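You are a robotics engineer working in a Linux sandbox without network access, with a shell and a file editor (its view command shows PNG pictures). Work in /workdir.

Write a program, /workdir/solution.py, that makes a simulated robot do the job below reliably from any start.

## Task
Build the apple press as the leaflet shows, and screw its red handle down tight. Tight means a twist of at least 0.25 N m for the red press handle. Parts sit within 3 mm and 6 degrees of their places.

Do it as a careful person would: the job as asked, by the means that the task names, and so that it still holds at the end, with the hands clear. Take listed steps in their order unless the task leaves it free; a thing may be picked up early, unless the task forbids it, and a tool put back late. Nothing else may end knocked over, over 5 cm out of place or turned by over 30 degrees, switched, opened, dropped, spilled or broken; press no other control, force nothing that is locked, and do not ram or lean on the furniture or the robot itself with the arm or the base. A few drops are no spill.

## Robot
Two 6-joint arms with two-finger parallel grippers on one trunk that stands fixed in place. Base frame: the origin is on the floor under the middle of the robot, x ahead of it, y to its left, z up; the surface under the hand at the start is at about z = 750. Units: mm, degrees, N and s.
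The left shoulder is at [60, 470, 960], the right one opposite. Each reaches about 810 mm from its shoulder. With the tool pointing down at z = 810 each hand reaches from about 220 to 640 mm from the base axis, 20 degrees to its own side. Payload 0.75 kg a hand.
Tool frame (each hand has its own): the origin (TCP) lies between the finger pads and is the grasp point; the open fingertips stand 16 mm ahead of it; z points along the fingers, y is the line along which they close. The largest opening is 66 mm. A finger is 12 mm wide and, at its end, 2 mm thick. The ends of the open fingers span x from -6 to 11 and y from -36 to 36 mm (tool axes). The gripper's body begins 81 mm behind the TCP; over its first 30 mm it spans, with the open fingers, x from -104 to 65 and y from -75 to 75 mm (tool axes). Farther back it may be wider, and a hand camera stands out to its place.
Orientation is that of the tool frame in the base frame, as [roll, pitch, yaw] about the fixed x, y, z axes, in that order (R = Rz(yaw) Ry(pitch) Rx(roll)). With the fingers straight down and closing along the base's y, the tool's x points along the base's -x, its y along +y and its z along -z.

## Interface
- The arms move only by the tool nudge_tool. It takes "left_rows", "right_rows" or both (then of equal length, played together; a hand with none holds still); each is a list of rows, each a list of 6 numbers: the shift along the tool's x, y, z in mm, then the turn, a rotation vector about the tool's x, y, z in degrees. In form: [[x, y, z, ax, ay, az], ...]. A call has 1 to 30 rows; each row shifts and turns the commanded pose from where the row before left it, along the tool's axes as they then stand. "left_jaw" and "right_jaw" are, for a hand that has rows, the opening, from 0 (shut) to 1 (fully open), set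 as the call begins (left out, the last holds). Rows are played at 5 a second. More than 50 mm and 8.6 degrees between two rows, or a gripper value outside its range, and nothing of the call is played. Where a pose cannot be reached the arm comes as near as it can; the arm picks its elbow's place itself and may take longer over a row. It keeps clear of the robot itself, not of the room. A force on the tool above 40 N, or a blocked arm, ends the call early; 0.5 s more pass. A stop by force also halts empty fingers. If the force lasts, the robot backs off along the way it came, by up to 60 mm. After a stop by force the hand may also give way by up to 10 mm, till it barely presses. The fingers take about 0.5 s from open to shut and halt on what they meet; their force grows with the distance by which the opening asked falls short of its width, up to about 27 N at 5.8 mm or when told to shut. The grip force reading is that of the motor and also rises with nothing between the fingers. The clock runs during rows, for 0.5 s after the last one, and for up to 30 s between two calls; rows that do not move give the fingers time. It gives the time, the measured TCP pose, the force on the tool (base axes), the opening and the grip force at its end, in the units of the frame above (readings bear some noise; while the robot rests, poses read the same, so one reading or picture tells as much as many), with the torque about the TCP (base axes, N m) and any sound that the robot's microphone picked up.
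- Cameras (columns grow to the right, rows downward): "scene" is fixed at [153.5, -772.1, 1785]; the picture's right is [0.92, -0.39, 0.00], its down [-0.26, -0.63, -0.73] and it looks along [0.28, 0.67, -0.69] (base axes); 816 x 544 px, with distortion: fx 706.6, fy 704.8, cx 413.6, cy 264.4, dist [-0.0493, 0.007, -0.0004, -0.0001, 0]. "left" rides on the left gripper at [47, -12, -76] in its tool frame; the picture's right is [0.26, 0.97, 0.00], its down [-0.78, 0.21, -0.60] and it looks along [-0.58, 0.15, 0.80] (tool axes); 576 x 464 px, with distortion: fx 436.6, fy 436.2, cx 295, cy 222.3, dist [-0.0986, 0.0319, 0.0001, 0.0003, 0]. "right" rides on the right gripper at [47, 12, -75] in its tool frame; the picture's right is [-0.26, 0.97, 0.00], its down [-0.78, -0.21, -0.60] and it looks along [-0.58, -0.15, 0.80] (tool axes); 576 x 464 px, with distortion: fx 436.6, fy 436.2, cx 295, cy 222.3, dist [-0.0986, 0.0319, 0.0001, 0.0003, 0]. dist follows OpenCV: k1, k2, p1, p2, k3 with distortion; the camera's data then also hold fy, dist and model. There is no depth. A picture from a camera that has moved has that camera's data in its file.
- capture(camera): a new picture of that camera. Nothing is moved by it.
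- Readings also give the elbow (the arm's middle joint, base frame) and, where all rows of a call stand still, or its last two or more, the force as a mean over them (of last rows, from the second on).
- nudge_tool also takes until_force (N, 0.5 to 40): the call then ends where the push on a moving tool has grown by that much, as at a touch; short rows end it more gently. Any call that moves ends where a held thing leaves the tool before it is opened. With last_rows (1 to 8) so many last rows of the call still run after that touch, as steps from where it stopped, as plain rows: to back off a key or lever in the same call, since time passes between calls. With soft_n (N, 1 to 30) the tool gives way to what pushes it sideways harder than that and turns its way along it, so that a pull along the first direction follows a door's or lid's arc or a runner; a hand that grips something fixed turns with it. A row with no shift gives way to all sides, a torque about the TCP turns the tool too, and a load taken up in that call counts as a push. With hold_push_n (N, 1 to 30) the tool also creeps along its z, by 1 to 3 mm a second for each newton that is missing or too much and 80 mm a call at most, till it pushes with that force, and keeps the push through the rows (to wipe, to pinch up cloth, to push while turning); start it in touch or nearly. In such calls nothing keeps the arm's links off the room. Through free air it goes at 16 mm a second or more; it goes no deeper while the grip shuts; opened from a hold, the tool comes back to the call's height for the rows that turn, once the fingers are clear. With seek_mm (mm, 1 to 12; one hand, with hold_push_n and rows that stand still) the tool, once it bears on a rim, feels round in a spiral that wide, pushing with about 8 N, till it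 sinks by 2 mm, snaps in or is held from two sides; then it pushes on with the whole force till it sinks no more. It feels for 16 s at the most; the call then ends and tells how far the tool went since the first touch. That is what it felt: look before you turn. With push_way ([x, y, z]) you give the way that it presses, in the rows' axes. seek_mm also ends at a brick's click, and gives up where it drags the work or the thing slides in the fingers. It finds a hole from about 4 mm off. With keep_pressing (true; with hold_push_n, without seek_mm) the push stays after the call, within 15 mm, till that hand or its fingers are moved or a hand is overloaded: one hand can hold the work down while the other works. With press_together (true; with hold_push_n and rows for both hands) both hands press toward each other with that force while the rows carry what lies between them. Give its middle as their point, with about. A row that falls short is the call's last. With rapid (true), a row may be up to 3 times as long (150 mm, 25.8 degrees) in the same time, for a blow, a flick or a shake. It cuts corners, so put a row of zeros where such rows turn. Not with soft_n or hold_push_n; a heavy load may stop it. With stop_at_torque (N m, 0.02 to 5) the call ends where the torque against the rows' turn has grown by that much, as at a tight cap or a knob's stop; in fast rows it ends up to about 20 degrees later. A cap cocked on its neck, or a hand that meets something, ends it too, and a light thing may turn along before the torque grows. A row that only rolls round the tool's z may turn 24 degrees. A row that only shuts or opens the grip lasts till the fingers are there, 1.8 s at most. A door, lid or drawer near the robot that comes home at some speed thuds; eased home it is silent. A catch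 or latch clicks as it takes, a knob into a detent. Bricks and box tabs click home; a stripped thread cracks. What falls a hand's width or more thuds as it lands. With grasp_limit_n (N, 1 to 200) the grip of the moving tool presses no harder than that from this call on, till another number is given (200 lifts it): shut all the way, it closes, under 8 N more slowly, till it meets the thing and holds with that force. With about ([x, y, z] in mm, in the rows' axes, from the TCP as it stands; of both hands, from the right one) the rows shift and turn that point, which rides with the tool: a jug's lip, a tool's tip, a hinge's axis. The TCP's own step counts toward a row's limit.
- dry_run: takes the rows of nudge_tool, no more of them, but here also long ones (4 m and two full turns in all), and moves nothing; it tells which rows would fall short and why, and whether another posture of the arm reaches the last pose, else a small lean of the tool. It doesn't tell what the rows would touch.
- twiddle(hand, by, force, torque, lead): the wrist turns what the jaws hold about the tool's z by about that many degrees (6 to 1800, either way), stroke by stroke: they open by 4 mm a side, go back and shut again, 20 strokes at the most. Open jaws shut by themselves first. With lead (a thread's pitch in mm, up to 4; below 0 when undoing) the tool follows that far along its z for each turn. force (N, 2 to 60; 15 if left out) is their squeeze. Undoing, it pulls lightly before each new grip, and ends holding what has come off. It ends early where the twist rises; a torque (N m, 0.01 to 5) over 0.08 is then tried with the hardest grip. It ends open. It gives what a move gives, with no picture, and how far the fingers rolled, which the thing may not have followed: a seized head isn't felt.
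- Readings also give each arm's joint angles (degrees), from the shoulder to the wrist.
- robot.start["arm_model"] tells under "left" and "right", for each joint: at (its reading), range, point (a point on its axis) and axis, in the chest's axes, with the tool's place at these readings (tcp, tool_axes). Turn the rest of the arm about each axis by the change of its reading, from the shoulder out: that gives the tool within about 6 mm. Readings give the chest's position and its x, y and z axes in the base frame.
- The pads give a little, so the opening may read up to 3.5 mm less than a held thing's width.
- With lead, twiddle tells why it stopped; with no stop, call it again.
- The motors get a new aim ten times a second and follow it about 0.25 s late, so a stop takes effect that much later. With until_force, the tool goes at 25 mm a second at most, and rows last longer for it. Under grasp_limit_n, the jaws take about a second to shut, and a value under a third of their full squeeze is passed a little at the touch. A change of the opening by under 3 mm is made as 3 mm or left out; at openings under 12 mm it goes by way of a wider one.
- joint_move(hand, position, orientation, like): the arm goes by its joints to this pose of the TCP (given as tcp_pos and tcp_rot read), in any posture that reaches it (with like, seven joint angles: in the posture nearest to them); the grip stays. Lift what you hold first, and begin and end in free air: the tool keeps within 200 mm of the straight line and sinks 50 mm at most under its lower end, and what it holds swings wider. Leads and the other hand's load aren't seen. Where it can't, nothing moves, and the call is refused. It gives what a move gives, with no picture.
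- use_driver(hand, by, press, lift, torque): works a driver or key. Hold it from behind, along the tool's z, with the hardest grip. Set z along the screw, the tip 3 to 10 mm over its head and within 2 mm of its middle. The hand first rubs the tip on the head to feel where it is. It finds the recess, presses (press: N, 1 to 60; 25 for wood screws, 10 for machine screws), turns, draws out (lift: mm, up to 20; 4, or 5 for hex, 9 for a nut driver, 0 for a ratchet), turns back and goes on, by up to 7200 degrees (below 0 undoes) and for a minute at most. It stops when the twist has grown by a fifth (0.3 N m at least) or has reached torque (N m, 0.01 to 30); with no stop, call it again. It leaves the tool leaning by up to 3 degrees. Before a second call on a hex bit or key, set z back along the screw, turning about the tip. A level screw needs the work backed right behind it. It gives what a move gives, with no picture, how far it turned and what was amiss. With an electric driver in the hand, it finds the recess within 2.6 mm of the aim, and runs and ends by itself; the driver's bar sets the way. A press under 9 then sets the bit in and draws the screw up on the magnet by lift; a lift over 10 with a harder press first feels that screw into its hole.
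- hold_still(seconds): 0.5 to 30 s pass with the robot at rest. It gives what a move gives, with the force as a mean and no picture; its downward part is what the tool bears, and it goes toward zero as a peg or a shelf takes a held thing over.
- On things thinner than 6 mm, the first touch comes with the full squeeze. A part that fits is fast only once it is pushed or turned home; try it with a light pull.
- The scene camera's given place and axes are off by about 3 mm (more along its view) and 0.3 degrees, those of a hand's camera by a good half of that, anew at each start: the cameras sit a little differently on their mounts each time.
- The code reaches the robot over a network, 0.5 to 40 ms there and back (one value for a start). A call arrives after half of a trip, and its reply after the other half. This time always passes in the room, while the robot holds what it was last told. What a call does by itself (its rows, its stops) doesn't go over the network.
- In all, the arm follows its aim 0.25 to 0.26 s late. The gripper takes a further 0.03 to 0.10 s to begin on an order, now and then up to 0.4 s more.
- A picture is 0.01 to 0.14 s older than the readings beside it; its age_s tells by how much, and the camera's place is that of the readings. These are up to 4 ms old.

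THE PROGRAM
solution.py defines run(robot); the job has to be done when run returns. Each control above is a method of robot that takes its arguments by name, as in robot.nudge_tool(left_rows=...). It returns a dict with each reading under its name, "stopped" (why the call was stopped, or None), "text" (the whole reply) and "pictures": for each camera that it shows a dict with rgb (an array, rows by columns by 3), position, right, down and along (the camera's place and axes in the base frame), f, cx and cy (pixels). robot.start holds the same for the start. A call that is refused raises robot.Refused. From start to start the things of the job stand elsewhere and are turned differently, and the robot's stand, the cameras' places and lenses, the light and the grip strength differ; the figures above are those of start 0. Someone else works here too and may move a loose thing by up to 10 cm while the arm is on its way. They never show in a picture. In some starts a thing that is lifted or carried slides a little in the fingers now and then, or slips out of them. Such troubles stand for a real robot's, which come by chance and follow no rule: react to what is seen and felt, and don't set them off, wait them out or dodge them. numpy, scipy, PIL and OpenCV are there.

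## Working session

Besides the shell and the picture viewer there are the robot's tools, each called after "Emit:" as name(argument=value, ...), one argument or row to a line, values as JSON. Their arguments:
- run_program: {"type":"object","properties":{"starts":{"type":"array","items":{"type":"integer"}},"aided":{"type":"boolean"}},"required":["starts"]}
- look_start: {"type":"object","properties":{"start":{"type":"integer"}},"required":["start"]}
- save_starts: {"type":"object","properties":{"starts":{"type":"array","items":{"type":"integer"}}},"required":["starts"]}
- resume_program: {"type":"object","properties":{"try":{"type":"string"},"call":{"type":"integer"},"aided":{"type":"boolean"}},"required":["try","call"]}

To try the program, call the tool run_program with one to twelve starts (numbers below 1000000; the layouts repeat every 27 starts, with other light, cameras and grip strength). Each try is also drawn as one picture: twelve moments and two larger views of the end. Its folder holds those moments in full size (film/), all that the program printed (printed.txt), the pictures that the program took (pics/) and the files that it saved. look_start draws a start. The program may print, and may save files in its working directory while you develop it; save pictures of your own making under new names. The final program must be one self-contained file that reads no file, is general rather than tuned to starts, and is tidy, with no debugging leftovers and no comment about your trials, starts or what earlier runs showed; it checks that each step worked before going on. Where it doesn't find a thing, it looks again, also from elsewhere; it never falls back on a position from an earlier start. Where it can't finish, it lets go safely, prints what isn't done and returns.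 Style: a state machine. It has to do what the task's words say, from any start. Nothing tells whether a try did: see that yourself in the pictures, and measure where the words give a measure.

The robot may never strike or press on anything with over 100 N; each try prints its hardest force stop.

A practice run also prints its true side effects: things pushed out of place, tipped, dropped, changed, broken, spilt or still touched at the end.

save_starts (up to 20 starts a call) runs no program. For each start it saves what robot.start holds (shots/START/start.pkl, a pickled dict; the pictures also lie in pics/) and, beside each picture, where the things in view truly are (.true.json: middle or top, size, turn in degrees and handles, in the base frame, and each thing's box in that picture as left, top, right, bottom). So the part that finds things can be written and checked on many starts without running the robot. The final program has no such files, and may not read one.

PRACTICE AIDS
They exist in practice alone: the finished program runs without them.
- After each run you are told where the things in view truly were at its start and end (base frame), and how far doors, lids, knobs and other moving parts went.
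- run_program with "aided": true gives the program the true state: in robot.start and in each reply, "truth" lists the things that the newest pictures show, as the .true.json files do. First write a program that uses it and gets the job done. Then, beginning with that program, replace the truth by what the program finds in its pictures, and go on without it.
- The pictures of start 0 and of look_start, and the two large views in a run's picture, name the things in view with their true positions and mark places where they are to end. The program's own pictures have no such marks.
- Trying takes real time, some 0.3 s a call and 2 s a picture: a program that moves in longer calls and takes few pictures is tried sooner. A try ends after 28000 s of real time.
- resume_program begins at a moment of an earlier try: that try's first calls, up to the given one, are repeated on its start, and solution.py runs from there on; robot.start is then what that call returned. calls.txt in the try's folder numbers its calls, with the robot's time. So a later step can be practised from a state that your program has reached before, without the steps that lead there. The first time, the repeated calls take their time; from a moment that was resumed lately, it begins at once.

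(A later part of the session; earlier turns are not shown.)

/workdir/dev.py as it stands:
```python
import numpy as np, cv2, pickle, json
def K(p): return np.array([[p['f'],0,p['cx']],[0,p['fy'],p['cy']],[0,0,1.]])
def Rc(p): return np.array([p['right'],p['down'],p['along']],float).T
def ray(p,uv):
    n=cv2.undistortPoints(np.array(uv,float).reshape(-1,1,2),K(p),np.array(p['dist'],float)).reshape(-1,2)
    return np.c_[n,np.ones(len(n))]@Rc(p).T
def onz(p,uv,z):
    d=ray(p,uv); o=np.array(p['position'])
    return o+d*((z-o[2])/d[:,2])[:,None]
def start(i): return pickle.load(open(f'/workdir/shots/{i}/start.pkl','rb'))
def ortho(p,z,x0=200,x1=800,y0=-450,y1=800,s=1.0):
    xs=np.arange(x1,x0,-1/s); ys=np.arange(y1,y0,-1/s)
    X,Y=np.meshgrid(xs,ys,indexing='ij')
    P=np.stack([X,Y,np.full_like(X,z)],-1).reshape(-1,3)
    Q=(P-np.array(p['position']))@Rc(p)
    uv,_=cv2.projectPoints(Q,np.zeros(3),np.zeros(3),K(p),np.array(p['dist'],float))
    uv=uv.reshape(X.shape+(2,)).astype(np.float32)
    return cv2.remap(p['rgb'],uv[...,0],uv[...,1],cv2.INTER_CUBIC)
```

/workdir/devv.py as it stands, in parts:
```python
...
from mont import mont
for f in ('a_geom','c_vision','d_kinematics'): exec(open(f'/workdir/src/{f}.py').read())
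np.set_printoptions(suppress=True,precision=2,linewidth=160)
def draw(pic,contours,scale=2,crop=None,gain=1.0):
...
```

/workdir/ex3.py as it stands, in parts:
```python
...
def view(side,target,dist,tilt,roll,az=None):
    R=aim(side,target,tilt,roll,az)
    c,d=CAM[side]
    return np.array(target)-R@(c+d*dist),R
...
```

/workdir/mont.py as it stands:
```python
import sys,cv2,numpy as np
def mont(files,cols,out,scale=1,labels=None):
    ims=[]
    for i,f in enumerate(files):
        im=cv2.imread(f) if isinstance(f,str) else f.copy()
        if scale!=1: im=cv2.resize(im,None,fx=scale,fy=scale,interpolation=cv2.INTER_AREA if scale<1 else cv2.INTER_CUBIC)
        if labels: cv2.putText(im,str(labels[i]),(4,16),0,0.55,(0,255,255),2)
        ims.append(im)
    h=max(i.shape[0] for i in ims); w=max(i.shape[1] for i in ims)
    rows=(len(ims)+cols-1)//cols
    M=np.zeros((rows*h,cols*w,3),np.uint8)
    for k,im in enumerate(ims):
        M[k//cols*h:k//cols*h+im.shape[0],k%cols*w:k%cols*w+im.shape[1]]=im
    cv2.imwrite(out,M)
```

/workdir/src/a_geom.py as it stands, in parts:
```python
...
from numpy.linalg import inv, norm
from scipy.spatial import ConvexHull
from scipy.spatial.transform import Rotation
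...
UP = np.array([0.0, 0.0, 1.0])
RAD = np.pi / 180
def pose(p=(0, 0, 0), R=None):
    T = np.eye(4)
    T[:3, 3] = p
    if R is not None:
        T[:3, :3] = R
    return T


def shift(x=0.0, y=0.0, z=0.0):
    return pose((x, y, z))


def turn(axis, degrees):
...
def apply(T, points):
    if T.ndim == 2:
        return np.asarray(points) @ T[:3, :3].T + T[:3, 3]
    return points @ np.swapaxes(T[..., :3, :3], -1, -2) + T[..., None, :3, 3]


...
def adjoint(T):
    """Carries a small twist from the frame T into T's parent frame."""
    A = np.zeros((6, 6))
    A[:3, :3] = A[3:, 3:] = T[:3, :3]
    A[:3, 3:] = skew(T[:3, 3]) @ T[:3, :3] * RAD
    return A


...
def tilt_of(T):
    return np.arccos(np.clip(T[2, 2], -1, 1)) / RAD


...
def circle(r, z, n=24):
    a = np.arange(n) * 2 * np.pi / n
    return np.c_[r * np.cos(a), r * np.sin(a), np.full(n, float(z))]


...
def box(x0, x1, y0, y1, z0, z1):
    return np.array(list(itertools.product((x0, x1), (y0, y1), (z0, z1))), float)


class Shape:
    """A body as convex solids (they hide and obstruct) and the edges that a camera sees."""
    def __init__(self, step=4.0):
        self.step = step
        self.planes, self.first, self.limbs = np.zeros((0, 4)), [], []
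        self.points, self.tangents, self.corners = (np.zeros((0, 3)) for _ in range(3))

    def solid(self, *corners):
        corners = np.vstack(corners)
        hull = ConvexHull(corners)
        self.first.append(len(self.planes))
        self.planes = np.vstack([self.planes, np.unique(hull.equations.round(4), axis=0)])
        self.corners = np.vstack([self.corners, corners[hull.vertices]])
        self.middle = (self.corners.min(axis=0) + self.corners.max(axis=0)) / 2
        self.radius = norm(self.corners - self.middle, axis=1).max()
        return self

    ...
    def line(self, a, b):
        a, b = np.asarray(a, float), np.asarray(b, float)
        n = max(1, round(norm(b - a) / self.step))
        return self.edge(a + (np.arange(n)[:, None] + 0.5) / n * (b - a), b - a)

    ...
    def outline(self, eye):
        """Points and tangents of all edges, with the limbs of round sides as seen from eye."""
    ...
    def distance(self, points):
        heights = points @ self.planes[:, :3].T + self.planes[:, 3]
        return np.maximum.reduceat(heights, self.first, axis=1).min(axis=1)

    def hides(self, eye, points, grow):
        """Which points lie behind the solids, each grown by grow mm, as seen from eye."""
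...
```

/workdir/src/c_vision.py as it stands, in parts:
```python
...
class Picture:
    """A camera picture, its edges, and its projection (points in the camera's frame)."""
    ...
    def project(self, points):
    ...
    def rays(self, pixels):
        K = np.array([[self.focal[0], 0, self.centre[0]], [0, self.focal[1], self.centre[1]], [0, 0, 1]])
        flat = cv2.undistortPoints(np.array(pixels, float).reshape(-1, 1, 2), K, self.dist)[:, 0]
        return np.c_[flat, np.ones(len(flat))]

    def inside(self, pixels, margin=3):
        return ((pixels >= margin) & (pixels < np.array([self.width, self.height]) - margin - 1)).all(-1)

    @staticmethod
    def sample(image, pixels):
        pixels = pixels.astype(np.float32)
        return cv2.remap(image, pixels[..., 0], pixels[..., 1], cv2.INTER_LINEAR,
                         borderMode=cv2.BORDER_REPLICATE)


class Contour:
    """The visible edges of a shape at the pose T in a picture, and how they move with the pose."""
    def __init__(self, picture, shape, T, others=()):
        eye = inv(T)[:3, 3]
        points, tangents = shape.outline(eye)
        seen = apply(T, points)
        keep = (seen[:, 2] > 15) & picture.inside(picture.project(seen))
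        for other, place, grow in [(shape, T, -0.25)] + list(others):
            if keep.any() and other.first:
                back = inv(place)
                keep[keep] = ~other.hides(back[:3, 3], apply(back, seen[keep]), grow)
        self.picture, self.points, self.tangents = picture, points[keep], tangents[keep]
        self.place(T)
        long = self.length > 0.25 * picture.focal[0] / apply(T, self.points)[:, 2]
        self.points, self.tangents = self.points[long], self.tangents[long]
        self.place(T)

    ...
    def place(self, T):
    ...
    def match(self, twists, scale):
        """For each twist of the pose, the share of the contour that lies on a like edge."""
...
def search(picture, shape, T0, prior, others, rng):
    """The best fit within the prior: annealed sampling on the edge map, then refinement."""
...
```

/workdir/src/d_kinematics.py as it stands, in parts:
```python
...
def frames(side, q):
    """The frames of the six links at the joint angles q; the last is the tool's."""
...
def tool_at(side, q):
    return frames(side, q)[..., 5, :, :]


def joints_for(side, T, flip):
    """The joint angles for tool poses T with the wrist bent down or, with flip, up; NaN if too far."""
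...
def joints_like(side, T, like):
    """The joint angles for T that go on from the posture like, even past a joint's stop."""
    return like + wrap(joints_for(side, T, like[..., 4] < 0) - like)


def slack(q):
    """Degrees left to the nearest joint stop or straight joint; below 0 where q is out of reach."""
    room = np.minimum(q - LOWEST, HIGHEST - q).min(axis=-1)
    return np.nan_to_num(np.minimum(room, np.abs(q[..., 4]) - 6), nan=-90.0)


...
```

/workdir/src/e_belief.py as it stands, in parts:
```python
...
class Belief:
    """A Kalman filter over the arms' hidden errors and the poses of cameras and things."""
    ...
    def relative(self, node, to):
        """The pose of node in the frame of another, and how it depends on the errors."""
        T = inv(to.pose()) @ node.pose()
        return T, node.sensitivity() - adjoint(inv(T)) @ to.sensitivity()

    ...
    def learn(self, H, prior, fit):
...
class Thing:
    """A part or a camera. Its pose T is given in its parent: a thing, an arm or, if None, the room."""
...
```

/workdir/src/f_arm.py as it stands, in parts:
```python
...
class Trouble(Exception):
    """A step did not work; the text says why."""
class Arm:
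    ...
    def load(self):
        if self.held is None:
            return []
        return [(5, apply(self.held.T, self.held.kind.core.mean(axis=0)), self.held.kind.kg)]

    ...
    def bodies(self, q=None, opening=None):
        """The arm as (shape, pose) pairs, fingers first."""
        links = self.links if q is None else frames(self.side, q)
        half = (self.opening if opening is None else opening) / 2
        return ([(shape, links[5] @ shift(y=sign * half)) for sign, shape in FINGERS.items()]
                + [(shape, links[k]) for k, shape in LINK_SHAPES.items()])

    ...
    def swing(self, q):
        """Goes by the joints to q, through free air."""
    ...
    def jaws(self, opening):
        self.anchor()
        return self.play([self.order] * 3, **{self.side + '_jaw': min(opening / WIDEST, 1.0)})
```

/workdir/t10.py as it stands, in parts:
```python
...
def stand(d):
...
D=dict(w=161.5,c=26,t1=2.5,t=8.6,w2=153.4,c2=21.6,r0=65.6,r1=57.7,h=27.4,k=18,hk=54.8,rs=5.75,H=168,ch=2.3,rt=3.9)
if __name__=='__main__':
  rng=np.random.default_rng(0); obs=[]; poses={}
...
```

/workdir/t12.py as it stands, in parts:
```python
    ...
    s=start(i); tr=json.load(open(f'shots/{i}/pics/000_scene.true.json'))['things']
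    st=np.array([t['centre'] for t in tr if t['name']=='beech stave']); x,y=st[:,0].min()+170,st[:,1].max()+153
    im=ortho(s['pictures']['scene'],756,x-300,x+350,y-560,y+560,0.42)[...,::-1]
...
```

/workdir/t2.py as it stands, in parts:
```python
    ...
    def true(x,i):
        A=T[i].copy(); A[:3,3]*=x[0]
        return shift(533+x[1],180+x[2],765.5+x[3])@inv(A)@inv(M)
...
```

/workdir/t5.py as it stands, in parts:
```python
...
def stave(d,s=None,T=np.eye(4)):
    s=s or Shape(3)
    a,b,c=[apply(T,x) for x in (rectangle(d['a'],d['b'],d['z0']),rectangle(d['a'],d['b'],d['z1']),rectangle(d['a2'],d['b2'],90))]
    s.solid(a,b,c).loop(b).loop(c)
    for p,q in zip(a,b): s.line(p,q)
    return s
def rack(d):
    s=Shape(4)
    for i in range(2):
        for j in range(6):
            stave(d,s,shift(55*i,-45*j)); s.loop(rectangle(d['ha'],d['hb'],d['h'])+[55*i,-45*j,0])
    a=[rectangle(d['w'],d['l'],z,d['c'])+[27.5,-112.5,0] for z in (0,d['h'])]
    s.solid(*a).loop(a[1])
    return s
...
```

```bash
cd /workdir && python3 - <<'E'
s=open('src/a_geom.py').read()
s=s.replace("self.planes, self.first, self.limbs = np.zeros((0, 4)), [], []","self.planes, self.first, self.limbs, self.solids = np.zeros((0, 4)), [], [], []")
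s=s.replace("        self.corners = np.vstack([self.corners, corners[hull.vertices]])\n","        self.solids.append(corners[hull.vertices])\n        self.corners = np.vstack(self.solids)\n")
open('src/a_geom.py','w').write(s)
s=open('src/c_vision.py').read()
s=s.replace('''    @staticmethod
    def sample(''','''    def paint(self, colour, known=()):
        """A map of where the picture has this colour, without the known bodies."""
        red, green, blue = np.moveaxis(np.log(self.smooth + 8), 2, 0)
        a, b = red - green, green - blue
        mask = ((a > colour[0]) & (a < colour[1]) & (b > colour[2]) & (b < colour[3])).astype(np.float32)
        for shape, T, _ in known:
            for corners in shape.solids:
                corners = apply(T, corners)
                if corners[:, 2].min() > 15:
                    cv2.fillConvexPoly(mask, cv2.convexHull(self.project(corners).round().astype(np.int32)), 0)
        return cv2.GaussianBlur(mask, (0, 0), 1.0)

    def share(self, paint, points):
        """For each row of points, the share of them that shows the paint."""
        pixels = self.project(points.reshape(-1, 3))
        seen = self.inside(pixels) & (points[..., 2].ravel() > 15)
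        u, v = np.where(seen, pixels.T + 0.5, 0).astype(int)
        return (paint[v, u] * seen).reshape(points.shape[:-1]).mean(axis=-1)

    @staticmethod
    def sample(''')
s=s.replace("            if keep.any() and other.first:","            if keep.any():")
s+='''

def scan(picture, view, kind, rests, area, others, rng):
    """Looks for a part all over an area of the room (view: room to camera), lying as in rests.

    Gives (merit, pose in the room) of the best places, best first.
    """
    paint = picture.paint(kind.colour, [body for body in others if body[0].radius < 400])
    step = float(np.clip(kind.shape.radius / 12, 3, 8))
    grid = np.stack(np.meshgrid(np.arange(*area[:2], step), np.arange(*area[2:], step), [0.0]), -1).reshape(-1, 3)
    shares = np.array([picture.share(paint, apply(view, grid[:, None] + apply(rest, kind.core))) for rest in rests])
    around = np.stack(np.meshgrid(*[np.arange(-24, 24.1, 2.0)] * 2, [0.0]), -1).reshape(-1, 3)
    least, seeds = max(0.25, 0.6 * shares.max()), []
    while len(seeds) < 200 and shares.max() > least:
        r, g = np.unravel_index(shares.argmax(), shares.shape)
        shares[r, np.abs(grid - grid[g]).max(axis=1) < 36] = 0
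        W = pose(grid[g]) @ rests[r]
        contour = Contour(picture, kind.shape, view @ W, others)
        if len(contour) >= 12:
            scale = max(1.5, 2 * picture.focal[0] / (view @ W)[2, 3])
            merits = (contour.match(np.c_[around @ W[:3, :3], 0 * around], scale)
                      + 0.5 * picture.share(paint, apply(view, around[:, None] + apply(W, kind.core))))
            seeds.append((merits.max(), pose(around[merits.argmax()]) @ W))
    found = []
    for _, W in sorted(seeds, key=lambda seed: -seed[0])[:6]:
        level = adjoint(pose(R=W[:3, :3].T))
        prior = level @ np.diag(np.square([4, 4, 1.5, 1, 1, 6])) @ level.T
        fit = search(picture, kind.shape, view @ W, prior, others, rng)
        found.append((fit.score + 0.5 * picture.share(paint, apply(fit.T, kind.core)), inv(view) @ fit.T))
    return sorted(found, key=lambda place: -place[0])
'''
open('src/c_vision.py','w').write(s)
E
sed -i "s/for f in ('a_geom','c_vision','d_kinematics')/for f in ('a_geom','b_parts','c_vision','d_kinematics','e_belief','f_arm')/" devv.py
cat > t14.py <<'E'
from devv import *
from dev import start
import time
rng=np.random.default_rng(0); ims=[]
for i in map(int,sys.argv[1:]):
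    s=start(i); pic=Picture(s['pictures']['scene']); view=inv(pic.told); tr=json.load(open(f'shots/{i}/pics/000_scene.true.json'))['things']
    class R: start=s
    b=Belief(); arms=[Arm(k,R,b,None) for k in ('left','right')]
    others=[(sh,view@T,3) for a in arms for sh,T in a.bodies()]; cs=[]; t=time.time(); line=''
    for n in ('stand','full rack','mat','pan','floor','hoop','piston','washer','handle'):
        k=KINDS[n]; yaws={'stand':range(0,90,10),'full rack':range(0,180,6),'mat':[0],'floor':[0,10,20],'handle':range(0,180,15)}.get(n,[0])
        f=scan(pic,view,k,[shift(z=762)@turn('z',y) for y in yaws],(220,820,-480,800),others,rng)
        if not f: line+=f' {n}:-'; continue
        W=f[0][1]; cs.append(Contour(pic,k.shape,view@W,others)); 
        e=[norm(np.array(x['centre'][:2])-W[:2,3]) for x in tr if n in x['name']]
        far=[m for m,V in f if norm(V[:3,3]-W[:3,3])>30]
        line+=f" {n}:{f[0][0]:.2f}/{far[0] if far else 0:.2f}"+(f'({e[0]:.0f})' if e else '')
        if f[0][0]>.8: others.append((k.shape,view@W,0.5))
    print(i,line,round(time.time()-t,1))
    ims.append(draw(pic,cs,1))
mont(ims,3,'v/a.png',0.8)
E
python3 t14.py 0 1 2 3 4 5 6 7 8
```

```text
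0  stand:1.27/0.00 full rack:1.26/1.08 mat:1.11/0.93 pan:0.85/0.82(481) floor:0.84/0.76(36) hoop:1.49/0.83(4) piston:1.42/0.00(4) washer:0.72/0.71 handle:- 9.0
1  stand:1.16/0.00 full rack:1.22/1.11 mat:1.23/0.96 pan:1.23/0.82(20) floor:0.76/0.69(55) hoop:1.15/0.93(564) piston:0.65/0.00(25) washer:1.31/0.00 handle:1.07/0.71 7.0
2  stand:1.22/0.00 full rack:0.87/0.83 mat:1.26/1.15 pan:1.21/0.90(17) floor:1.29/0.83(10) hoop:1.48/0.84(5) piston:1.44/0.00(5) washer:1.40/0.95 handle:1.34/0.00 9.1
3  stand:1.03/0.62 full rack:1.26/0.93 mat:- pan:0.88/0.86(435) floor:0.88/0.74(603) hoop:0.86/0.84(348) piston:1.28/0.00(5) washer:0.92/0.89 handle:1.39/0.00 8.6
4  stand:1.15/0.00 full rack:1.23/1.10 mat:1.23/0.95 pan:1.23/0.81(6) floor:1.14/0.85(1) hoop:1.50/0.91(7) piston:1.32/0.00(9) washer:0.75/0.00 handle:1.03/0.59 7.0
5  stand:1.25/0.00 full rack:1.31/1.11 mat:- pan:1.17/0.77(12) floor:1.39/0.76(2) hoop:1.40/0.78(4) piston:1.35/0.00(9) washer:1.31/0.00 handle:1.31/0.00 7.9
6  stand:1.18/0.00 full rack:1.20/0.89 mat:1.20/0.92 pan:1.08/0.82(22) floor:0.82/0.79(676) hoop:1.48/0.84(9) piston:1.41/0.00(10) washer:1.03/0.91 handle:1.03/0.06 8.8
7  stand:1.20/0.00 full rack:1.17/1.03 mat:1.07/0.86 pan:1.23/0.81(9) floor:0.97/0.70(606) hoop:0.96/0.85(199) piston:1.30/0.00(6) washer:1.13/0.00 handle:- 8.8
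8  stand:1.23/0.00 full rack:1.23/0.69 mat:1.17/0.97 pan:1.16/0.97(19) floor:0.82/0.77(537) hoop:1.45/1.09(3) piston:1.18/0.00(2) washer:1.39/0.92 handle:1.34/0.00 9.7
```

View /workdir/v/a.png

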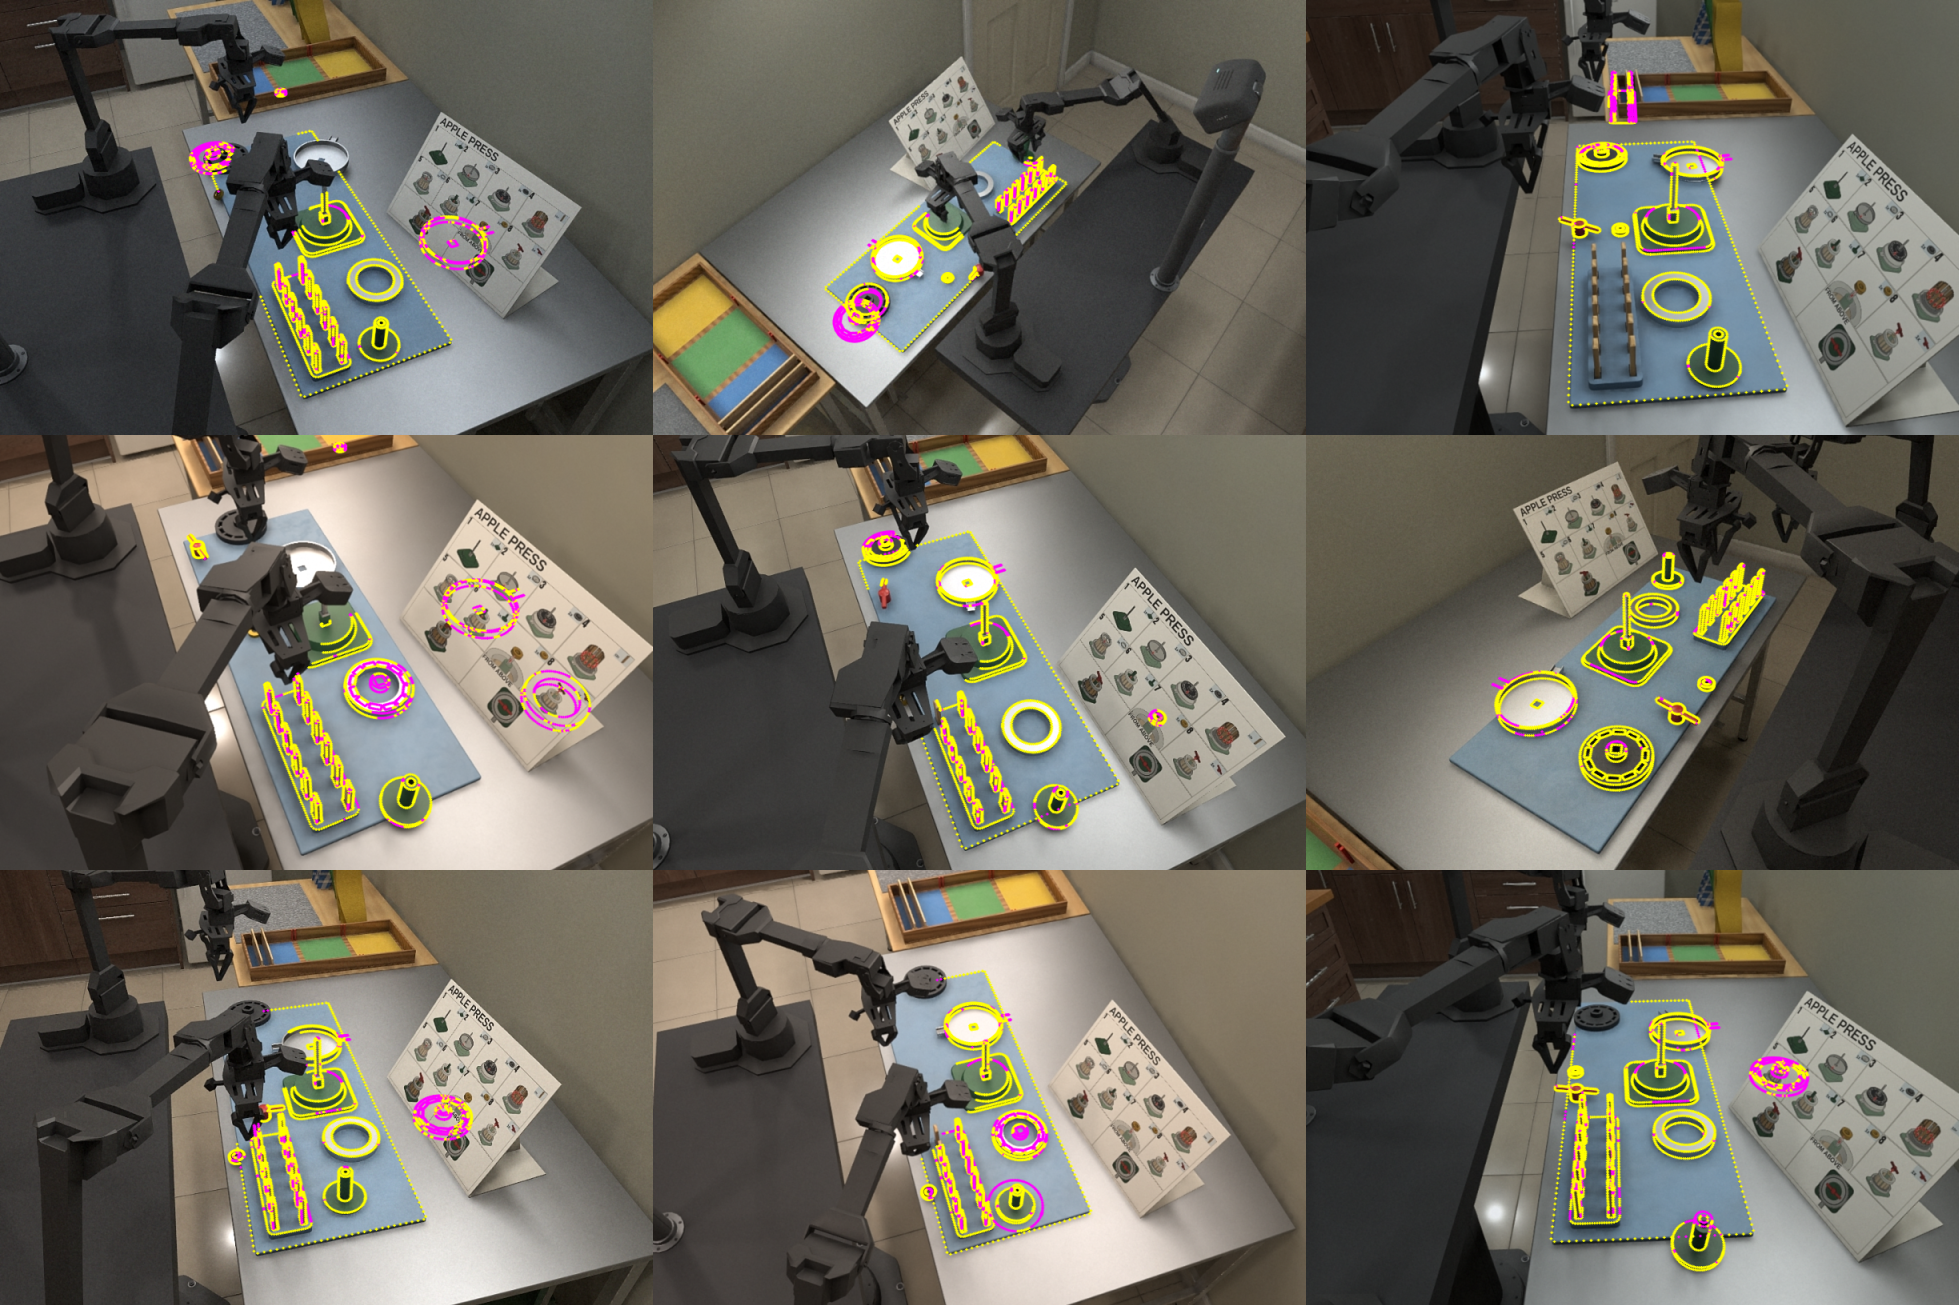

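```bash
cd /workdir && cat > t15.py <<'E'
from devv import *
from dev import start
eyes=np.array([start(i)['pictures']['scene']['position'] for i in range(40)]); print(eyes.round().astype(int).tolist())
G=np.stack(np.meshgrid(np.arange(260,720,25),np.arange(-380,720,25),[770.]),-1).reshape(-1,3)
class R: start=start(0)
b=Belief(); arms={k:Arm(k,R,b,None) for k in ('left','right')}
for q in ([0,-55,150,0,60,0],[0,-70,160,0,60,0],[30,-55,150,0,60,0],[60,-55,150,0,60,0],[-40,-55,150,0,60,0],[-70,-55,150,0,60,0],[0,-80,165,0,40,0],[-70,-75,165,0,50,0],[85,-50,150,0,50,0]):
    out=[]
    for side,a in arms.items():
        qq=np.array(q,float)*([1,1,1,1,1,1] if side=='left' else [-1,1,1,1,1,1]); fr=[]
        for e in eyes:
            h=np.zeros(len(G),bool)
            for sh,T in a.bodies(qq,66): B=inv(T); h|=sh.hides(apply(B,e),apply(B,G),0)
            fr.append(h.mean()*100)
        out.append((np.mean(fr).round(1),np.max(fr).round(1)))
    print(q,tool_at('left',np.array(q,float))[:3,3],frames('left',np.array(q,float))[2,:3,3],out)
E
python3 t15.py | sed 's/np.float64//g'
```

```text
[[154, -772, 1785], [-357, 1022, 2297], [387, -685, 1431], [214, -600, 1612], [261, -419, 1717], [79, 873, 1465], [314, -858, 1671], [315, -612, 1978], [440, -705, 1445], [-50, -726, 2243], [172, 917, 1547], [163, -637, 1495], [-45, -258, 1741], [-93, 393, 1747], [236, 1002, 1481], [155, -421, 1659], [-123, -252, 1664], [56, 1050, 1758], [324, 926, 1409], [-2, 1086, 1534], [262, -590, 1566], [-137, -708, 2280], [351, -783, 1412], [119, -1147, 1991], [240, -474, 1732], [-278, 835, 1864], [-5, 1177, 1590], [208, -601, 1432], [6, -256, 1742], [-148, 803, 1988], [138, -700, 1458], [61, -681, 1906], [-22, -1037, 2094], [326, -505, 1560], [-56, 995, 1449], [-209, 600, 1474], [276, -372, 1643],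 [13, 916, 1453], [5, 864, 1863], [-78, -348, 1663]]
[0, -55, 150, 0, 60, 0] [232.05 470.   973.81] [-151.33  470.   1181.22] [((5.6), (40.3)), ((0.9), (8.0))]
[0, -70, 160, 0, 60, 0] [198.61 470.   945.78] [-201.39  470.   1118.99] [((2.5), (20.9)), ((0.3), (3.1))]
[30, -55, 150, 0, 60, 0] [209.   556.03 973.81] [-123.02  364.33 1181.22] [((5.1), (39.8)), ((0.2), (2.3))]
[60, -55, 150, 0, 60, 0] [146.03 619.   973.81] [ -45.67  286.98 1181.22] [((3.5), (51.1)), ((0.0), (0.0))]
[-40, -55, 150, 0, 60, 0] [191.8  359.41 973.81] [-101.89  605.84 1181.22] [((4.3), (27.5)), ((0.8), (6.3))]
[-70, -55, 150, 0, 60, 0] [118.84 308.32 973.81] [ -12.28  668.59 1181.22] [((2.1), (43.7)), ((0.2), (2.9))]
[0, -80, 165, 0, 40, 0] [237.67 470.   982.61] [-225.02  470.   1071.18] [((2.7), (19.7)), ((0.2), (2.4))]
[-70, -75, 165, 0, 50, 0] [112.78 325.   942.39] [ -33.8   727.71 1095.6 ] [((0.7), (16.7)), ((0.0), (0.6))]
[85, -50, 150, 0, 50, 0] [ 77.8  673.42 973.5 ] [  43.33  279.48 1198.8 ] [((2.5), (67.7)), ((0.1), (2.2))]
```

```bash
cd /workdir && cat > src/g_bench.py <<'E'


# ---------------------------------------------------------------- the bench: looking and keeping clear

PARTS = ['pan', 'floor'] + ['stave'] * 12 + ['hoop', 'piston', 'washer', 'handle']
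PARKS = [np.array([waist, -72, 160, 0, 40, 0.0]) for waist in (0, -65, 65)]
PLATFORM = Shape().solid(box(-400, 208, -620, 620, 600, 838))
for x, y, _ in SHOULDERS.values():
    PLATFORM.solid(circle(78, 800, 8) + (x, y, 0), circle(78, 925, 8) + (x, y, 0))
TABLE_TOP = Shape().solid(box(200, 1100, -900, 900, -200, 0))
LEAFLET = Shape().solid(box(190, 500, -600, 130, -MAT, 0), box(290, 500, -600, 130, 280, 281))
MARGIN = 20.0


class Bench:
    """The arms, cameras and things, as far as they are known."""

    def __init__(self, robot):
        self.robot, self.belief, self.rng = robot, Belief(), np.random.default_rng(0)
        self.arms = [Arm(side, robot, self.belief, self.take) for side in ('left', 'right')]
        self.left, self.right = self.arms
        self.lenses = {name: Picture(data) for name, data in robot.start['pictures'].items()}
        self.scene = Thing(self.belief, 'scene')
        self.scene.put(None, self.lenses['scene'].told, (3, 3, 5, 0.3, 0.3, 0.3))
        self.mat, self.stand, self.rack = (Thing(self.belief, name) for name in ('mat', 'stand', 'rack'))
        self.parts = [Thing(self.belief, name) for name in PARTS]

    def take(self, reply):
        for arm in self.arms:
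            arm.take(reply)

    def other(self, arm):
        return self.right if arm is self.left else self.left

    def things(self, but=()):
        return [thing for thing in [self.mat, self.stand, self.rack] + self.parts
                if thing.T is not None and thing not in but]

    # ------------------------------------------------------------ looking

    def shoot(self, camera):
        return Picture(self.robot.capture(camera=camera.name)['pictures'][camera.name])

    def covers(self, view, but=(), bodies=None):
        """What may hide a thing, in the frame of a camera (view: room to camera)."""
        if bodies is None:
            bodies = self.left.bodies() + self.right.bodies()
        found = [(thing.kind.shape, view @ thing.pose(), 0.6) for thing in self.things(but)]
        for shape, T in bodies:
            if shape.distance(inv(view @ T)[None, :3, 3])[0] > 4:
                found.append((shape, view @ T, 1.2))
        return found

    def prior(self, camera, thing):
        """A thing's pose in a camera, its sensitivity and its spread, with a floor for the shapes' faults."""
        T, H = self.belief.relative(thing, camera)
        at = adjoint(inv(T)) @ adjoint(pose(apply(T, thing.kind.shape.middle)))
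        floor = np.square(np.r_[np.array([0.5, 0.5, 2.0]) * norm(T[:3, 3]) / 1000, 0.25, 0.25, 0.1])
        return T, H, H @ self.belief.P @ H.T + at @ np.diag(floor) @ at.T

    def fit(self, picture, camera, thing):
        T, _, prior = self.prior(camera, thing)
        return search(picture, thing.kind.shape, T, prior, self.covers(inv(camera.pose()), [thing]), self.rng)

    def measure(self, picture, camera, thing, least=0.55):
        """Fits a thing where it is believed to be, and learns from a good fit."""
        fit = self.fit(picture, camera, thing)
        fit.good = fit.count >= 16 and fit.score >= least and fit.surprise < 40
        if fit.good:
            self.belief.learn(*self.prior(camera, thing)[1:], fit)
        return fit

    def look(self, camera):
        """Takes a picture and sets the camera's pose right by the fixed things in it."""
        picture = self.shoot(camera)
        marks = [self.stand, self.rack] + [part for part in self.parts[:2] if part.seated]
        for mark in marks:
            if mark.T is not None and len(self.contour(picture, camera.pose(), mark)) > 70:
                self.measure(picture, camera, mark, 0.65)
        return picture

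    def contour(self, lens, eye, thing, W=None, bodies=None):
        view = inv(eye)
        return Contour(lens, thing.kind.shape, view @ (thing.pose() if W is None else W),
                       self.covers(view, [thing], bodies))

    # ------------------------------------------------------------ keeping clear

    def obstacles(self, but=()):
        found = [(PLATFORM, np.eye(4))] + [(thing.kind.shape, thing.pose()) for thing in self.things(but)]
        if self.mat.T is None:
            return found + [(TABLE_TOP, shift(x=100, z=TABLE + MAT + SPINDLE))]
        return found + [(TABLE_TOP, shift(z=self.mat.pose()[2, 3] - MAT)), (LEAFLET, self.mat.pose())]

    @staticmethod
    def gaps(points, radii, obstacles, most=30.0):
        """For each row of balls, the least distance to the obstacles, up to most."""
        least = np.full(len(points), most)
        lows, highs = points - (radii + most)[:, None], points + (radii + most)[:, None]
        for shape, T in obstacles:
            corners = apply(T, shape.corners)
            low, high = corners.min(axis=0), corners.max(axis=0)
            rows = np.flatnonzero(((highs.max(axis=1) > low) & (lows.min(axis=1) < high)).all(axis=1))
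            i, j = np.nonzero(((highs[rows] > low) & (lows[rows] < high)).all(axis=2))
            for first in range(0, len(i), 20000):
                a, b = rows[i[first:first + 20000]], j[first:first + 20000]
                np.minimum.at(least, a, shape.distance(apply(inv(T), points[a, b])) - radii[b])
        return least

    def clearance(self, arm, q, obstacles, opening=None, held=None, most=30.0):
        """The least distance of the arm, and of what it holds, from the obstacles at each posture."""
        links, half = frames(arm.side, q), (arm.opening if opening is None else opening) / 2
        skin = [points + (0, sign * half, 0) for sign, points in FINGER_SKINS.items()]
        if held is not None:
            points = held.kind.shape.outline(np.array([900.0, 0, 0]))[0]
            skin.append(apply(held.T, points[::1 + len(points) // 120]))
        sets = [(5, np.pad(np.vstack(skin), ((0, 0), (0, 1))))] + [(k, np.array(b, float)) for k, b in BALLS.items()]
        points = np.concatenate([apply(links[:, k], balls[:, :3]) for k, balls in sets], axis=1)
        return self.gaps(points.astype(np.float32), np.concatenate([b[:, 3] for _, b in sets]), obstacles, most)

    def route(self, arm, goal):
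        """Postures to go through, straight by the joints from each to the next; None if there are none."""
        obstacles = self.obstacles([arm.held]) + self.other(arm).bodies()

        def room(q):
            return self.clearance(arm, q, obstacles, held=arm.held)

        def passable(a, b):
            sweep = np.abs(b - a) @ np.array([750, 750, 520, 240, 240, 140]) * RAD
            q = np.linspace(a, b, int(sweep / 24) + 3)
            p, gaps = tool_at(arm.side, q)[:, :3, 3], room(q)
            need = np.minimum(gaps[0] - 2 + 0.2 * norm(p - p[0], axis=1), gaps[-1] - 2 + 0.2 * norm(p - p[-1], axis=1))
            bulge = norm(p - np.linspace(p[0], p[-1], len(p)), axis=1).max()
            return (gaps >= np.minimum(need, MARGIN)).all() and bulge < 170 and p[:, 2].min() > p[[0, -1], 2].min() - 35

        nodes, verdicts = [arm.q, goal], {}
        for attempt in range(8):
            while True:
                steps = np.array(nodes)[:, None] - np.array(nodes)
                cost = norm(steps * [1.5, 1.5, 1.2, 0.4, 0.5, 0.25], axis=2) + 15
                for (a, b), verdict in verdicts.items():
                    cost[a, b] = cost[b, a] = cost[a, b] * (0.8 if verdict else 0)
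                before, chain = dijkstra(cost, indices=0, return_predecessors=True)[1], [1]
                if before[1] < 0 or len(verdicts) > 40 * (attempt + 1):
                    break
                while chain[0] != 0:
                    chain.insert(0, before[chain[0]])
                for edge in (tuple(sorted(pair)) for pair in zip(chain, chain[1:])):
                    if edge not in verdicts:
                        verdicts[edge] = passable(nodes[edge[0]], nodes[edge[1]])
                    if not verdicts[edge]:
                        break
                else:
                    return [nodes[k] for k in chain[1:]]
            nodes += [q for q in self.detours(arm, goal, attempt) if arm.slack(q) > 0 and room(q[None])[0] > MARGIN]
        return None

    def detours(self, arm, goal, attempt):
        """Postures that a route may go by: above and behind its ends, and drawn back between them."""
        for end in (arm.q, goal):
            T = tool_at(arm.side, end)
            if attempt == 0:
                ways = [shift(z=70) @ T, shift(z=150) @ T @ shift(z=-30), T @ shift(z=-70)]
            else:
                ways = [pose(self.rng.normal(0, 50, 3) + 80 * UP) @ T @ shift(z=-40) for _ in range(3)]
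            yield from (joints_like(arm.side, way, end) for way in ways)
        for share in (0, 0.5, 1):
            q = arm.q + share * (goal - arm.q) + self.rng.normal(0, 8, 6) * min(attempt, 3)
            yield q + np.r_[0, (np.array([-30, 105]) - q[1:3]) * self.rng.uniform(0.4, 1), 0, 0, 0]

    def travel(self, arm, goal, ahead=()):
        """Takes an arm through free air to a posture; the other arm makes way, also for the postures ahead."""
        other = self.other(arm)
        if self.clearance(arm, np.array([goal, *ahead]), other.bodies(), WIDEST, arm.held).min() < MARGIN + 5:
            self.park(other)
        if np.abs(goal - arm.q).max() < 0.5:
            return
        route = self.route(arm, goal)
        if route is None and not self.parked(other):
            self.park(other)
            route = self.route(arm, goal)
        if route is None:
            raise Trouble(f'no free way for the {arm.side} arm')
        for q in route:
            stopped = arm.swing(q)
            if stopped:
                raise Trouble(f'the {arm.side} arm was stopped: {stopped}')

    def parked(self, arm):
        return arm.q[1] < PARKS[0][1] + 25

    def park(self, arm, hide=False):
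        """Folds an arm up; with hide, the way that leaves the scene camera the best view of the table."""
        def hidden(q):
            spots = np.stack(np.meshgrid(np.arange(260, 720, 30), np.arange(-380, 720, 30), [TABLE]), -1).reshape(-1, 3)
            eye = self.scene.T[:3, 3]
            return np.any([shape.hides(apply(inv(T), eye), apply(inv(T), spots), 5) for shape, T in arm.bodies(q)], 0).sum()

        if hide:
            self.travel(arm, min(PARKS, key=hidden))
        elif not self.parked(arm):
            goal = np.r_[np.clip(arm.q[0], -30, 30), -55, 145, arm.q[3:]]
            if self.clearance(arm, goal[None], self.obstacles([arm.held]), held=arm.held)[0] < 28 or abs(goal[4]) > 70:
                goal = PARKS[0]
            self.travel(arm, goal)

    # ------------------------------------------------------------ where to look from

    def viewpoint(self, arm, cases, distances, avoid=(), unlike=()):
        """The posture from which a hand's camera tells most.

        cases are (thing, its pose, the other arm's bodies then); avoid are more bodies to keep
        clear of; unlike are earlier postures to differ from.
        """
        middle = np.mean([apply(W, thing.kind.shape.middle) for thing, W, _ in cases], axis=0)
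        around, down, roll = (a.ravel() + self.rng.uniform(-4, 4) for a in np.meshgrid(
            np.arange(0, 360, 15.0), (22, 36, 50, 64, 78), np.arange(0, 360, 30.0)))
        aims = pose(middle) @ turn('z', around) @ turn('y', 90 + down) @ turn('z', roll)
        tools = np.concatenate([aims @ shift(z=-d) @ turn('x', 2.0) @ inv(arm.camera.T) for d in distances])
        q = np.concatenate([joints_for(arm.side, tools, flip) for flip in (False, True)])
        q = q[(arm.slack(q) > 4) & (np.abs(q[:, 3]) < 120)]
        q = np.vstack([arm.q, self.rng.permutation(q)[:260]])
        obstacles = self.obstacles() + list(avoid) + [body for _, _, bodies in cases for body in bodies]
        q = q[self.clearance(arm, q, obstacles, WIDEST) > MARGIN + 6]
        if not len(q):
            return None
        costs = norm((q - arm.q) * [1, 1, 1, 0.5, 0.5, 0.3], axis=1) ** 0.5 / 40
        for earlier in unlike:
            costs += 2.5 * np.exp(-(norm(q[:, 3:] - earlier[3:], axis=1) / 90) ** 2)
            costs += 1.5 * np.exp(-(norm(tool_at(arm.side, q)[:, :3, 3] - tool_at(arm.side, earlier)[:3, 3], axis=1) / 110) ** 2)
        order = np.argsort(costs + 0.4 * self.rng.random(len(q)) * (costs > 0))[:45]
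        for k in order:
            eye, fingers = tool_at(arm.side, q[k]) @ arm.camera.T, arm.bodies(q[k], WIDEST)[:2]
            for thing, W, bodies in cases:
                across = self.contour(self.lenses[arm.side], eye, thing, W, fingers + bodies).across
                information = across.T @ across / Fit.NOISE ** 2 / max(1.0, len(across) / 60)
                spread = np.diag(inv(information * (len(across) > 20) + np.eye(6) / 4))
                costs[k] += np.log(spread @ [1, 1, 0.5, 0.4, 0.4, 0.4 * (thing.kind.period != ROUND)] + 0.15) / len(cases)
                costs[k] -= 0.4 * np.log(len(across) + 10) / len(cases)
        return q[order[costs[order].argmin()]]

    def view(self, arm, thing, distances, unlike=()):
        """Takes a hand's camera to a good view of a thing; False if it has none."""
        q = self.viewpoint(arm, [(thing, thing.pose(), [])], distances, unlike=unlike)
        if q is not None:
            self.visit(arm, q)
        return q is not None

    def visit(self, arm, q):
        self.travel(arm, q)
        if arm.opening < WIDEST - 3:
            arm.jaws(WIDEST)
E
cat > src/h_plan.py <<'E'


# ---------------------------------------------------------------- choosing grasps

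BACK_OFF, LIFT, HOVER = 45.0, 36.0, 18.0
ANGLES = np.arange(0, 360, 15.0)


class Place:
    """Where a part is to go: a pose in a parent, with the heights above it at which it must be in line."""

    def __init__(self, parent, T, gates, rise=None, final=False):
        self.parent, self.T, self.gates, self.final = parent, T, gates, final
        self.rise = gates[0] + HOVER if rise is None else rise

    def pose(self):
        return self.parent.pose() @ self.T

    def spun(self, degrees):
        return Place(self.parent, self.T @ turn('z', degrees), self.gates, self.rise, self.final)


class Move:
    """One part taken by one arm to one place."""

    def __init__(self, arm, part, grasp, width, opening, postures, place, merit):
        self.arm, self.part, self.grasp, self.width, self.opening = arm, part, grasp, width, opening
        self.pick_posture, self.place_posture = postures
        self.place, self.merit = place, merit


def approach_opening(width, tight):
    return width + 9 if tight else min(WIDEST, max(width + 20, 40))


def release_opening(width):
    return max(width + 5, 13.0)


class Planner:
    """Rates each way to hold a part, where it lies and where it goes, by reach and clearance."""

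    def __init__(self, bench):
        self.bench = bench

    def rate(self, arm, part, W, rise, angles, opening, obstacles):
        """Merits [angle, hold] of holding the part at the pose W, and the postures to do so."""
        holds = part.kind.holds
        tools = (W @ turn('z', ANGLES)[:, None] @ np.array([T for T, _, _ in holds]))[:, :, None]
        q = joints_for(arm.side, np.broadcast_to(tools, tools.shape[:2] + (2, 4, 4)), np.array([False, True]))
        ways = [tools @ shift(z=-s * BACK_OFF) for s in (0.2, 0.55, 1)] + [shift(z=s * rise) @ tools for s in (0.3, 0.65, 1)]
        path = np.stack([q] + [joints_like(arm.side, way, q) for way in ways], axis=3)
        room = arm.slack(path).min(axis=3)
        steady = np.abs(np.nan_to_num(path - q[..., None, :])).max(axis=(3, 4)) < 50
        merits = np.where((room > 2) & steady & angles[:, None, None], np.minimum(room, 16) / 4, -np.inf)
        merits -= np.nan_to_num(np.abs(q[..., 3])) / 90
        best = merits.argmax(axis=2)[..., None]
        merits = np.take_along_axis(merits, best, 2)[..., 0]
        path = np.take_along_axis(path, best[..., None, None], 2)[:, :, 0]
        widths = np.array([width for _, width, _ in holds])
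        for width in set(widths):
            able = np.isfinite(merits) & (widths == width)
            if able.any():
                itself = self.bench.clearance(arm, path[able][:, :4].reshape(-1, 6), [(part.kind.shape, W)], opening(width), most=4)
                gaps = self.bench.clearance(arm, path[able].reshape(-1, 6), obstacles, opening(width), most=6)
                gaps = gaps.reshape(-1, 7).min(axis=1)
                fits = (gaps > 0.8) & (itself.reshape(-1, 4).min(axis=1) > 0.8)
                merits[able] += np.where(fits, 4 * np.log(np.maximum(gaps, 0.1) / 6) / 2, -np.inf)
        return merits, path[:, :, 0]

    def picks(self, arm, part, W, tight=False):
        return self.rate(arm, part, W, LIFT, ANGLES % part.kind.sides == 0,
                         lambda width: approach_opening(width, tight), self.bench.obstacles([part])) + (tight,)

    def spins(self, part, place):
        """The turns about the place's axis that are all the same."""
        free = part.kind.period == ROUND or part.name == 'handle' or place.parent is self.bench.mat
        return ANGLES[ANGLES % (15 if free else part.kind.period) == 0]

    def drops(self, arm, part, place):
        angles = np.isin(ANGLES, (self.spins(part, place)[:, None] + ANGLES[ANGLES % part.kind.sides == 0]) % 360)
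        return self.rate(arm, part, place.pose(), place.rise, angles, release_opening, self.bench.obstacles([part]))

    def pair(self, arm, part, place, picks, drops):
        """The best move from ratings at both ends; None if no hold does for both."""
        spins = self.spins(part, place)
        merits = np.array([picks[0] + np.roll(drops[0], -round(spin / 15), axis=0) for spin in spins])
        merits += [merit for _, _, merit in part.kind.holds] + 0.3 * self.bench.rng.random(merits.shape)
        s, a, k = np.unravel_index(merits.argmax(), merits.shape)
        if not np.isfinite(merits[s, a, k]):
            return None
        T, width, _ = part.kind.holds[k]
        postures = picks[1][a, k], drops[1][(a + round(spins[s] / 15)) % len(ANGLES), k]
        return Move(arm, part, turn('z', ANGLES[a]) @ T, width, approach_opening(width, picks[2]), postures,
                    place.spun(spins[s]), merits[s, a, k])

    def stages(self, part):
        """Places where a part can be put down for the other hand, the handiest first."""
        bench = self.bench
        if part.name == 'stave':
            staves = [stave.pose()[:3, 3] for stave in bench.parts if stave.name == 'stave' and stave.T is not None]
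            places = [Place(bench.rack, T, [RACK + 4]) for T in HOLES]
            places = [place for place in places if norm(staves - place.pose()[:3, 3], axis=1).min() > 20]
        else:
            reach = np.hypot(*part.kind.shape.corners[:, :2].T).max()
            spots = [shift(x, y) for x in np.arange(-160 + reach, 161 - reach, 15) for y in np.arange(-410 + reach, 411 - reach, 15)]
            disc = np.vstack([circle(r, z) for r in (reach / 2, reach) for z in (3, 15)])
            others = [(thing.kind.shape, thing.pose()) for thing in bench.things([part, bench.mat])]
            gaps = bench.gaps(apply(bench.mat.pose() @ np.array(spots), disc), np.zeros(len(disc)), others)
            places = [Place(bench.mat, T, [5.0]) for T, gap in zip(spots, gaps) if gap > 14]
        places.sort(key=lambda place: max(norm(place.pose()[:3, 3] - at) for at in SHOULDERS.values()))
        apart = []
        for place in places:
            if all(norm(place.T[:3, 3] - kept.T[:3, 3]) > 40 for kept in apart):
                apart.append(place)
        return apart[:6]

    def plan(self, parts, seat):
        """The next move towards getting one of these like parts to its seat."""
        bench, fitter = self.bench, self.bench.left
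        parts = sorted(parts, key=lambda part: norm(part.pose()[:3, 3] - SHOULDERS['left']))
        drops = self.drops(fitter, parts[0], seat)
        moves = []
        for tight in (False, True):
            moves += [self.pair(fitter, part, seat, self.picks(fitter, part, part.pose(), tight), drops) for part in parts[:3]]
            moves = [move for move in moves if move]
            if any(move.merit > 2.5 for move in moves):
                return max(moves, key=lambda move: move.merit)
        part = parts[-1]
        for arm, tight in itertools.product((bench.right, bench.left), (False, True)):
            picks = self.picks(arm, part, part.pose(), tight)
            for stage in self.stages(part) if np.isfinite(picks[0]).any() else ():
                first = self.pair(arm, part, stage, picks, self.drops(arm, part, stage))
                then = first and self.pair(fitter, part, seat, self.picks(fitter, part, first.place.pose()), drops)
                if then:
                    first.merit = min(first.merit, then.merit) - 2.5
                    moves.append(first)
            if any(move.merit > 0 for move in moves):
                break
        if not moves:
            raise Trouble(f'no way to take the {part.name} to its place')
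        return max(moves, key=lambda move: move.merit)
E
sed -i 's/^from scipy.spatial import ConvexHull/from scipy.sparse.csgraph import dijkstra\nfrom scipy.spatial import ConvexHull/' src/a_geom.py
sed -i "s/'e_belief','f_arm')/'e_belief','f_arm','g_bench','h_plan')/" devv.py
cat > t16.py <<'E'
# offline planner check on true layouts
from devv import *
from dev import start
import time
def setup(i):
    s=start(i); tr=json.load(open(f'shots/{i}/pics/000_scene.true.json'))['things']
    class R: start=s
    b=Bench(R); st=np.array([t['centre'] for t in tr if t['name']=='beech stave']); x,y=st[:,0].min()+170,st[:,1].max()+153
    z=np.zeros(6)
    b.stand.put(None,shift(x,y,762),z); b.mat.put(None,shift(x-48,y-5,762),z); b.rack.put(None,shift(x-170+27.5,y-153-112.5,762),z)
    for p,T in zip([p for p in b.parts if p.name=='stave'],HOLES): p.put(b.rack,T,z)
    for t in tr:
        for p in b.parts:
            if p.name!='stave' and p.name in t['name']:
                W=shift(*t['centre'][:2],762)@turn('z',t['yaw']-90*(p.name=='pan'))@shift(-14*(p.name=='pan')); p.put(None,W,z)
    b.parts[-2].put(None,shift(x-170,y+10,762),z); b.parts[-1].put(None,shift(x-180,y+110,762)@turn('z',i*40),z)
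    return b
def seat(b,name,slot=None):
    if name=='stave': return Place(b.stand,shift(z=SEATS['stave'])@SLOTS[slot],[18],100,True)
    return Place(b.stand,shift(z=SEATS[name])@turn('z',180),[SPINDLE+3-SEATS[name]],None,True)
if __name__=='__main__':
  for i in map(int,sys.argv[1:]):
    b=setup(i); pl=Planner(b); t=time.time(); out=[]
    order=sorted(range(12),key=lambda k:-norm((b.stand.T@SLOTS[k])[:2,3]-SHOULDERS['left'][:2]))
    for name in PARTS:
        s=seat(b,name,order.pop(0) if name=='stave' else None)
        for k in range(3):
            try: m=pl.plan([p for p in b.parts if p.name==name and not p.seated],s)
            except Trouble as e: out.append(f'!!{name}'); p=[p for p in b.parts if p.name==name and not p.seated][0]; p.put(s.parent,s.T,np.zeros(6)); p.seated=True; break
            m.part.put(m.place.parent,m.place.T,np.zeros(6))
            out.append(f"{'' if m.place.final else m.arm.side[0].upper()+'>'}{name[:2]}{'e' if m.width==20 else ''}{180-tilt_of(m.grasp):.0f}:{m.merit:.1f}")
            if m.place.final: m.part.seated=True; break
    print(i,b.stand.T[:2,3],' '.join(out),round(time.time()-t),flush=True)
E
OMP_NUM_THREADS=1 python3 t16.py 0 1 3 4 > /tmp/a.txt 2>&1 & OMP_NUM_THREADS=1 python3 t16.py 7 11 15 20; wait; cat /tmp/a.txt
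```

```text
Traceback (most recent call last):
  File "/workdir/t16.py", line 28, in <module>
    try: m=pl.plan([p for p in b.parts if p.name==name and not p.seated],s)
           ~~~~~~~^^^^^^^^^^^^^^^^^^^^^^^^^^^^^^^^^^^^^^^^^^^^^^^^^^^^^^^^^
  File "<string>", line 122, in plan
  File "<string>", line 82, in drops
  File "<string>", line 52, in rate
  File "<string>", line 49, in joints_like
  File "<string>", line 42, in joints_for
ValueError: all input arrays must have the same shapeTraceback (most recent call last):
  File "/workdir/t16.py", line 28, in <module>
    try: m=pl.plan([p for p in b.parts if p.name==name and not p.seated],s)
           ~~~~~~~^^^^^^^^^^^^^^^^^^^^^^^^^^^^^^^^^^^^^^^^^^^^^^^^^^^^^^^^^
  File "<string>", line 122, in plan
  File "<string>", line 82, in drops
  File "<string>", line 52, in rate
  File "<string>", line 49, in joints_like
  File "<string>", line 42, in joints_for
    raise ValueError('all input arrays must have the same shape')
ValueError: all input arrays must have the same shape
```

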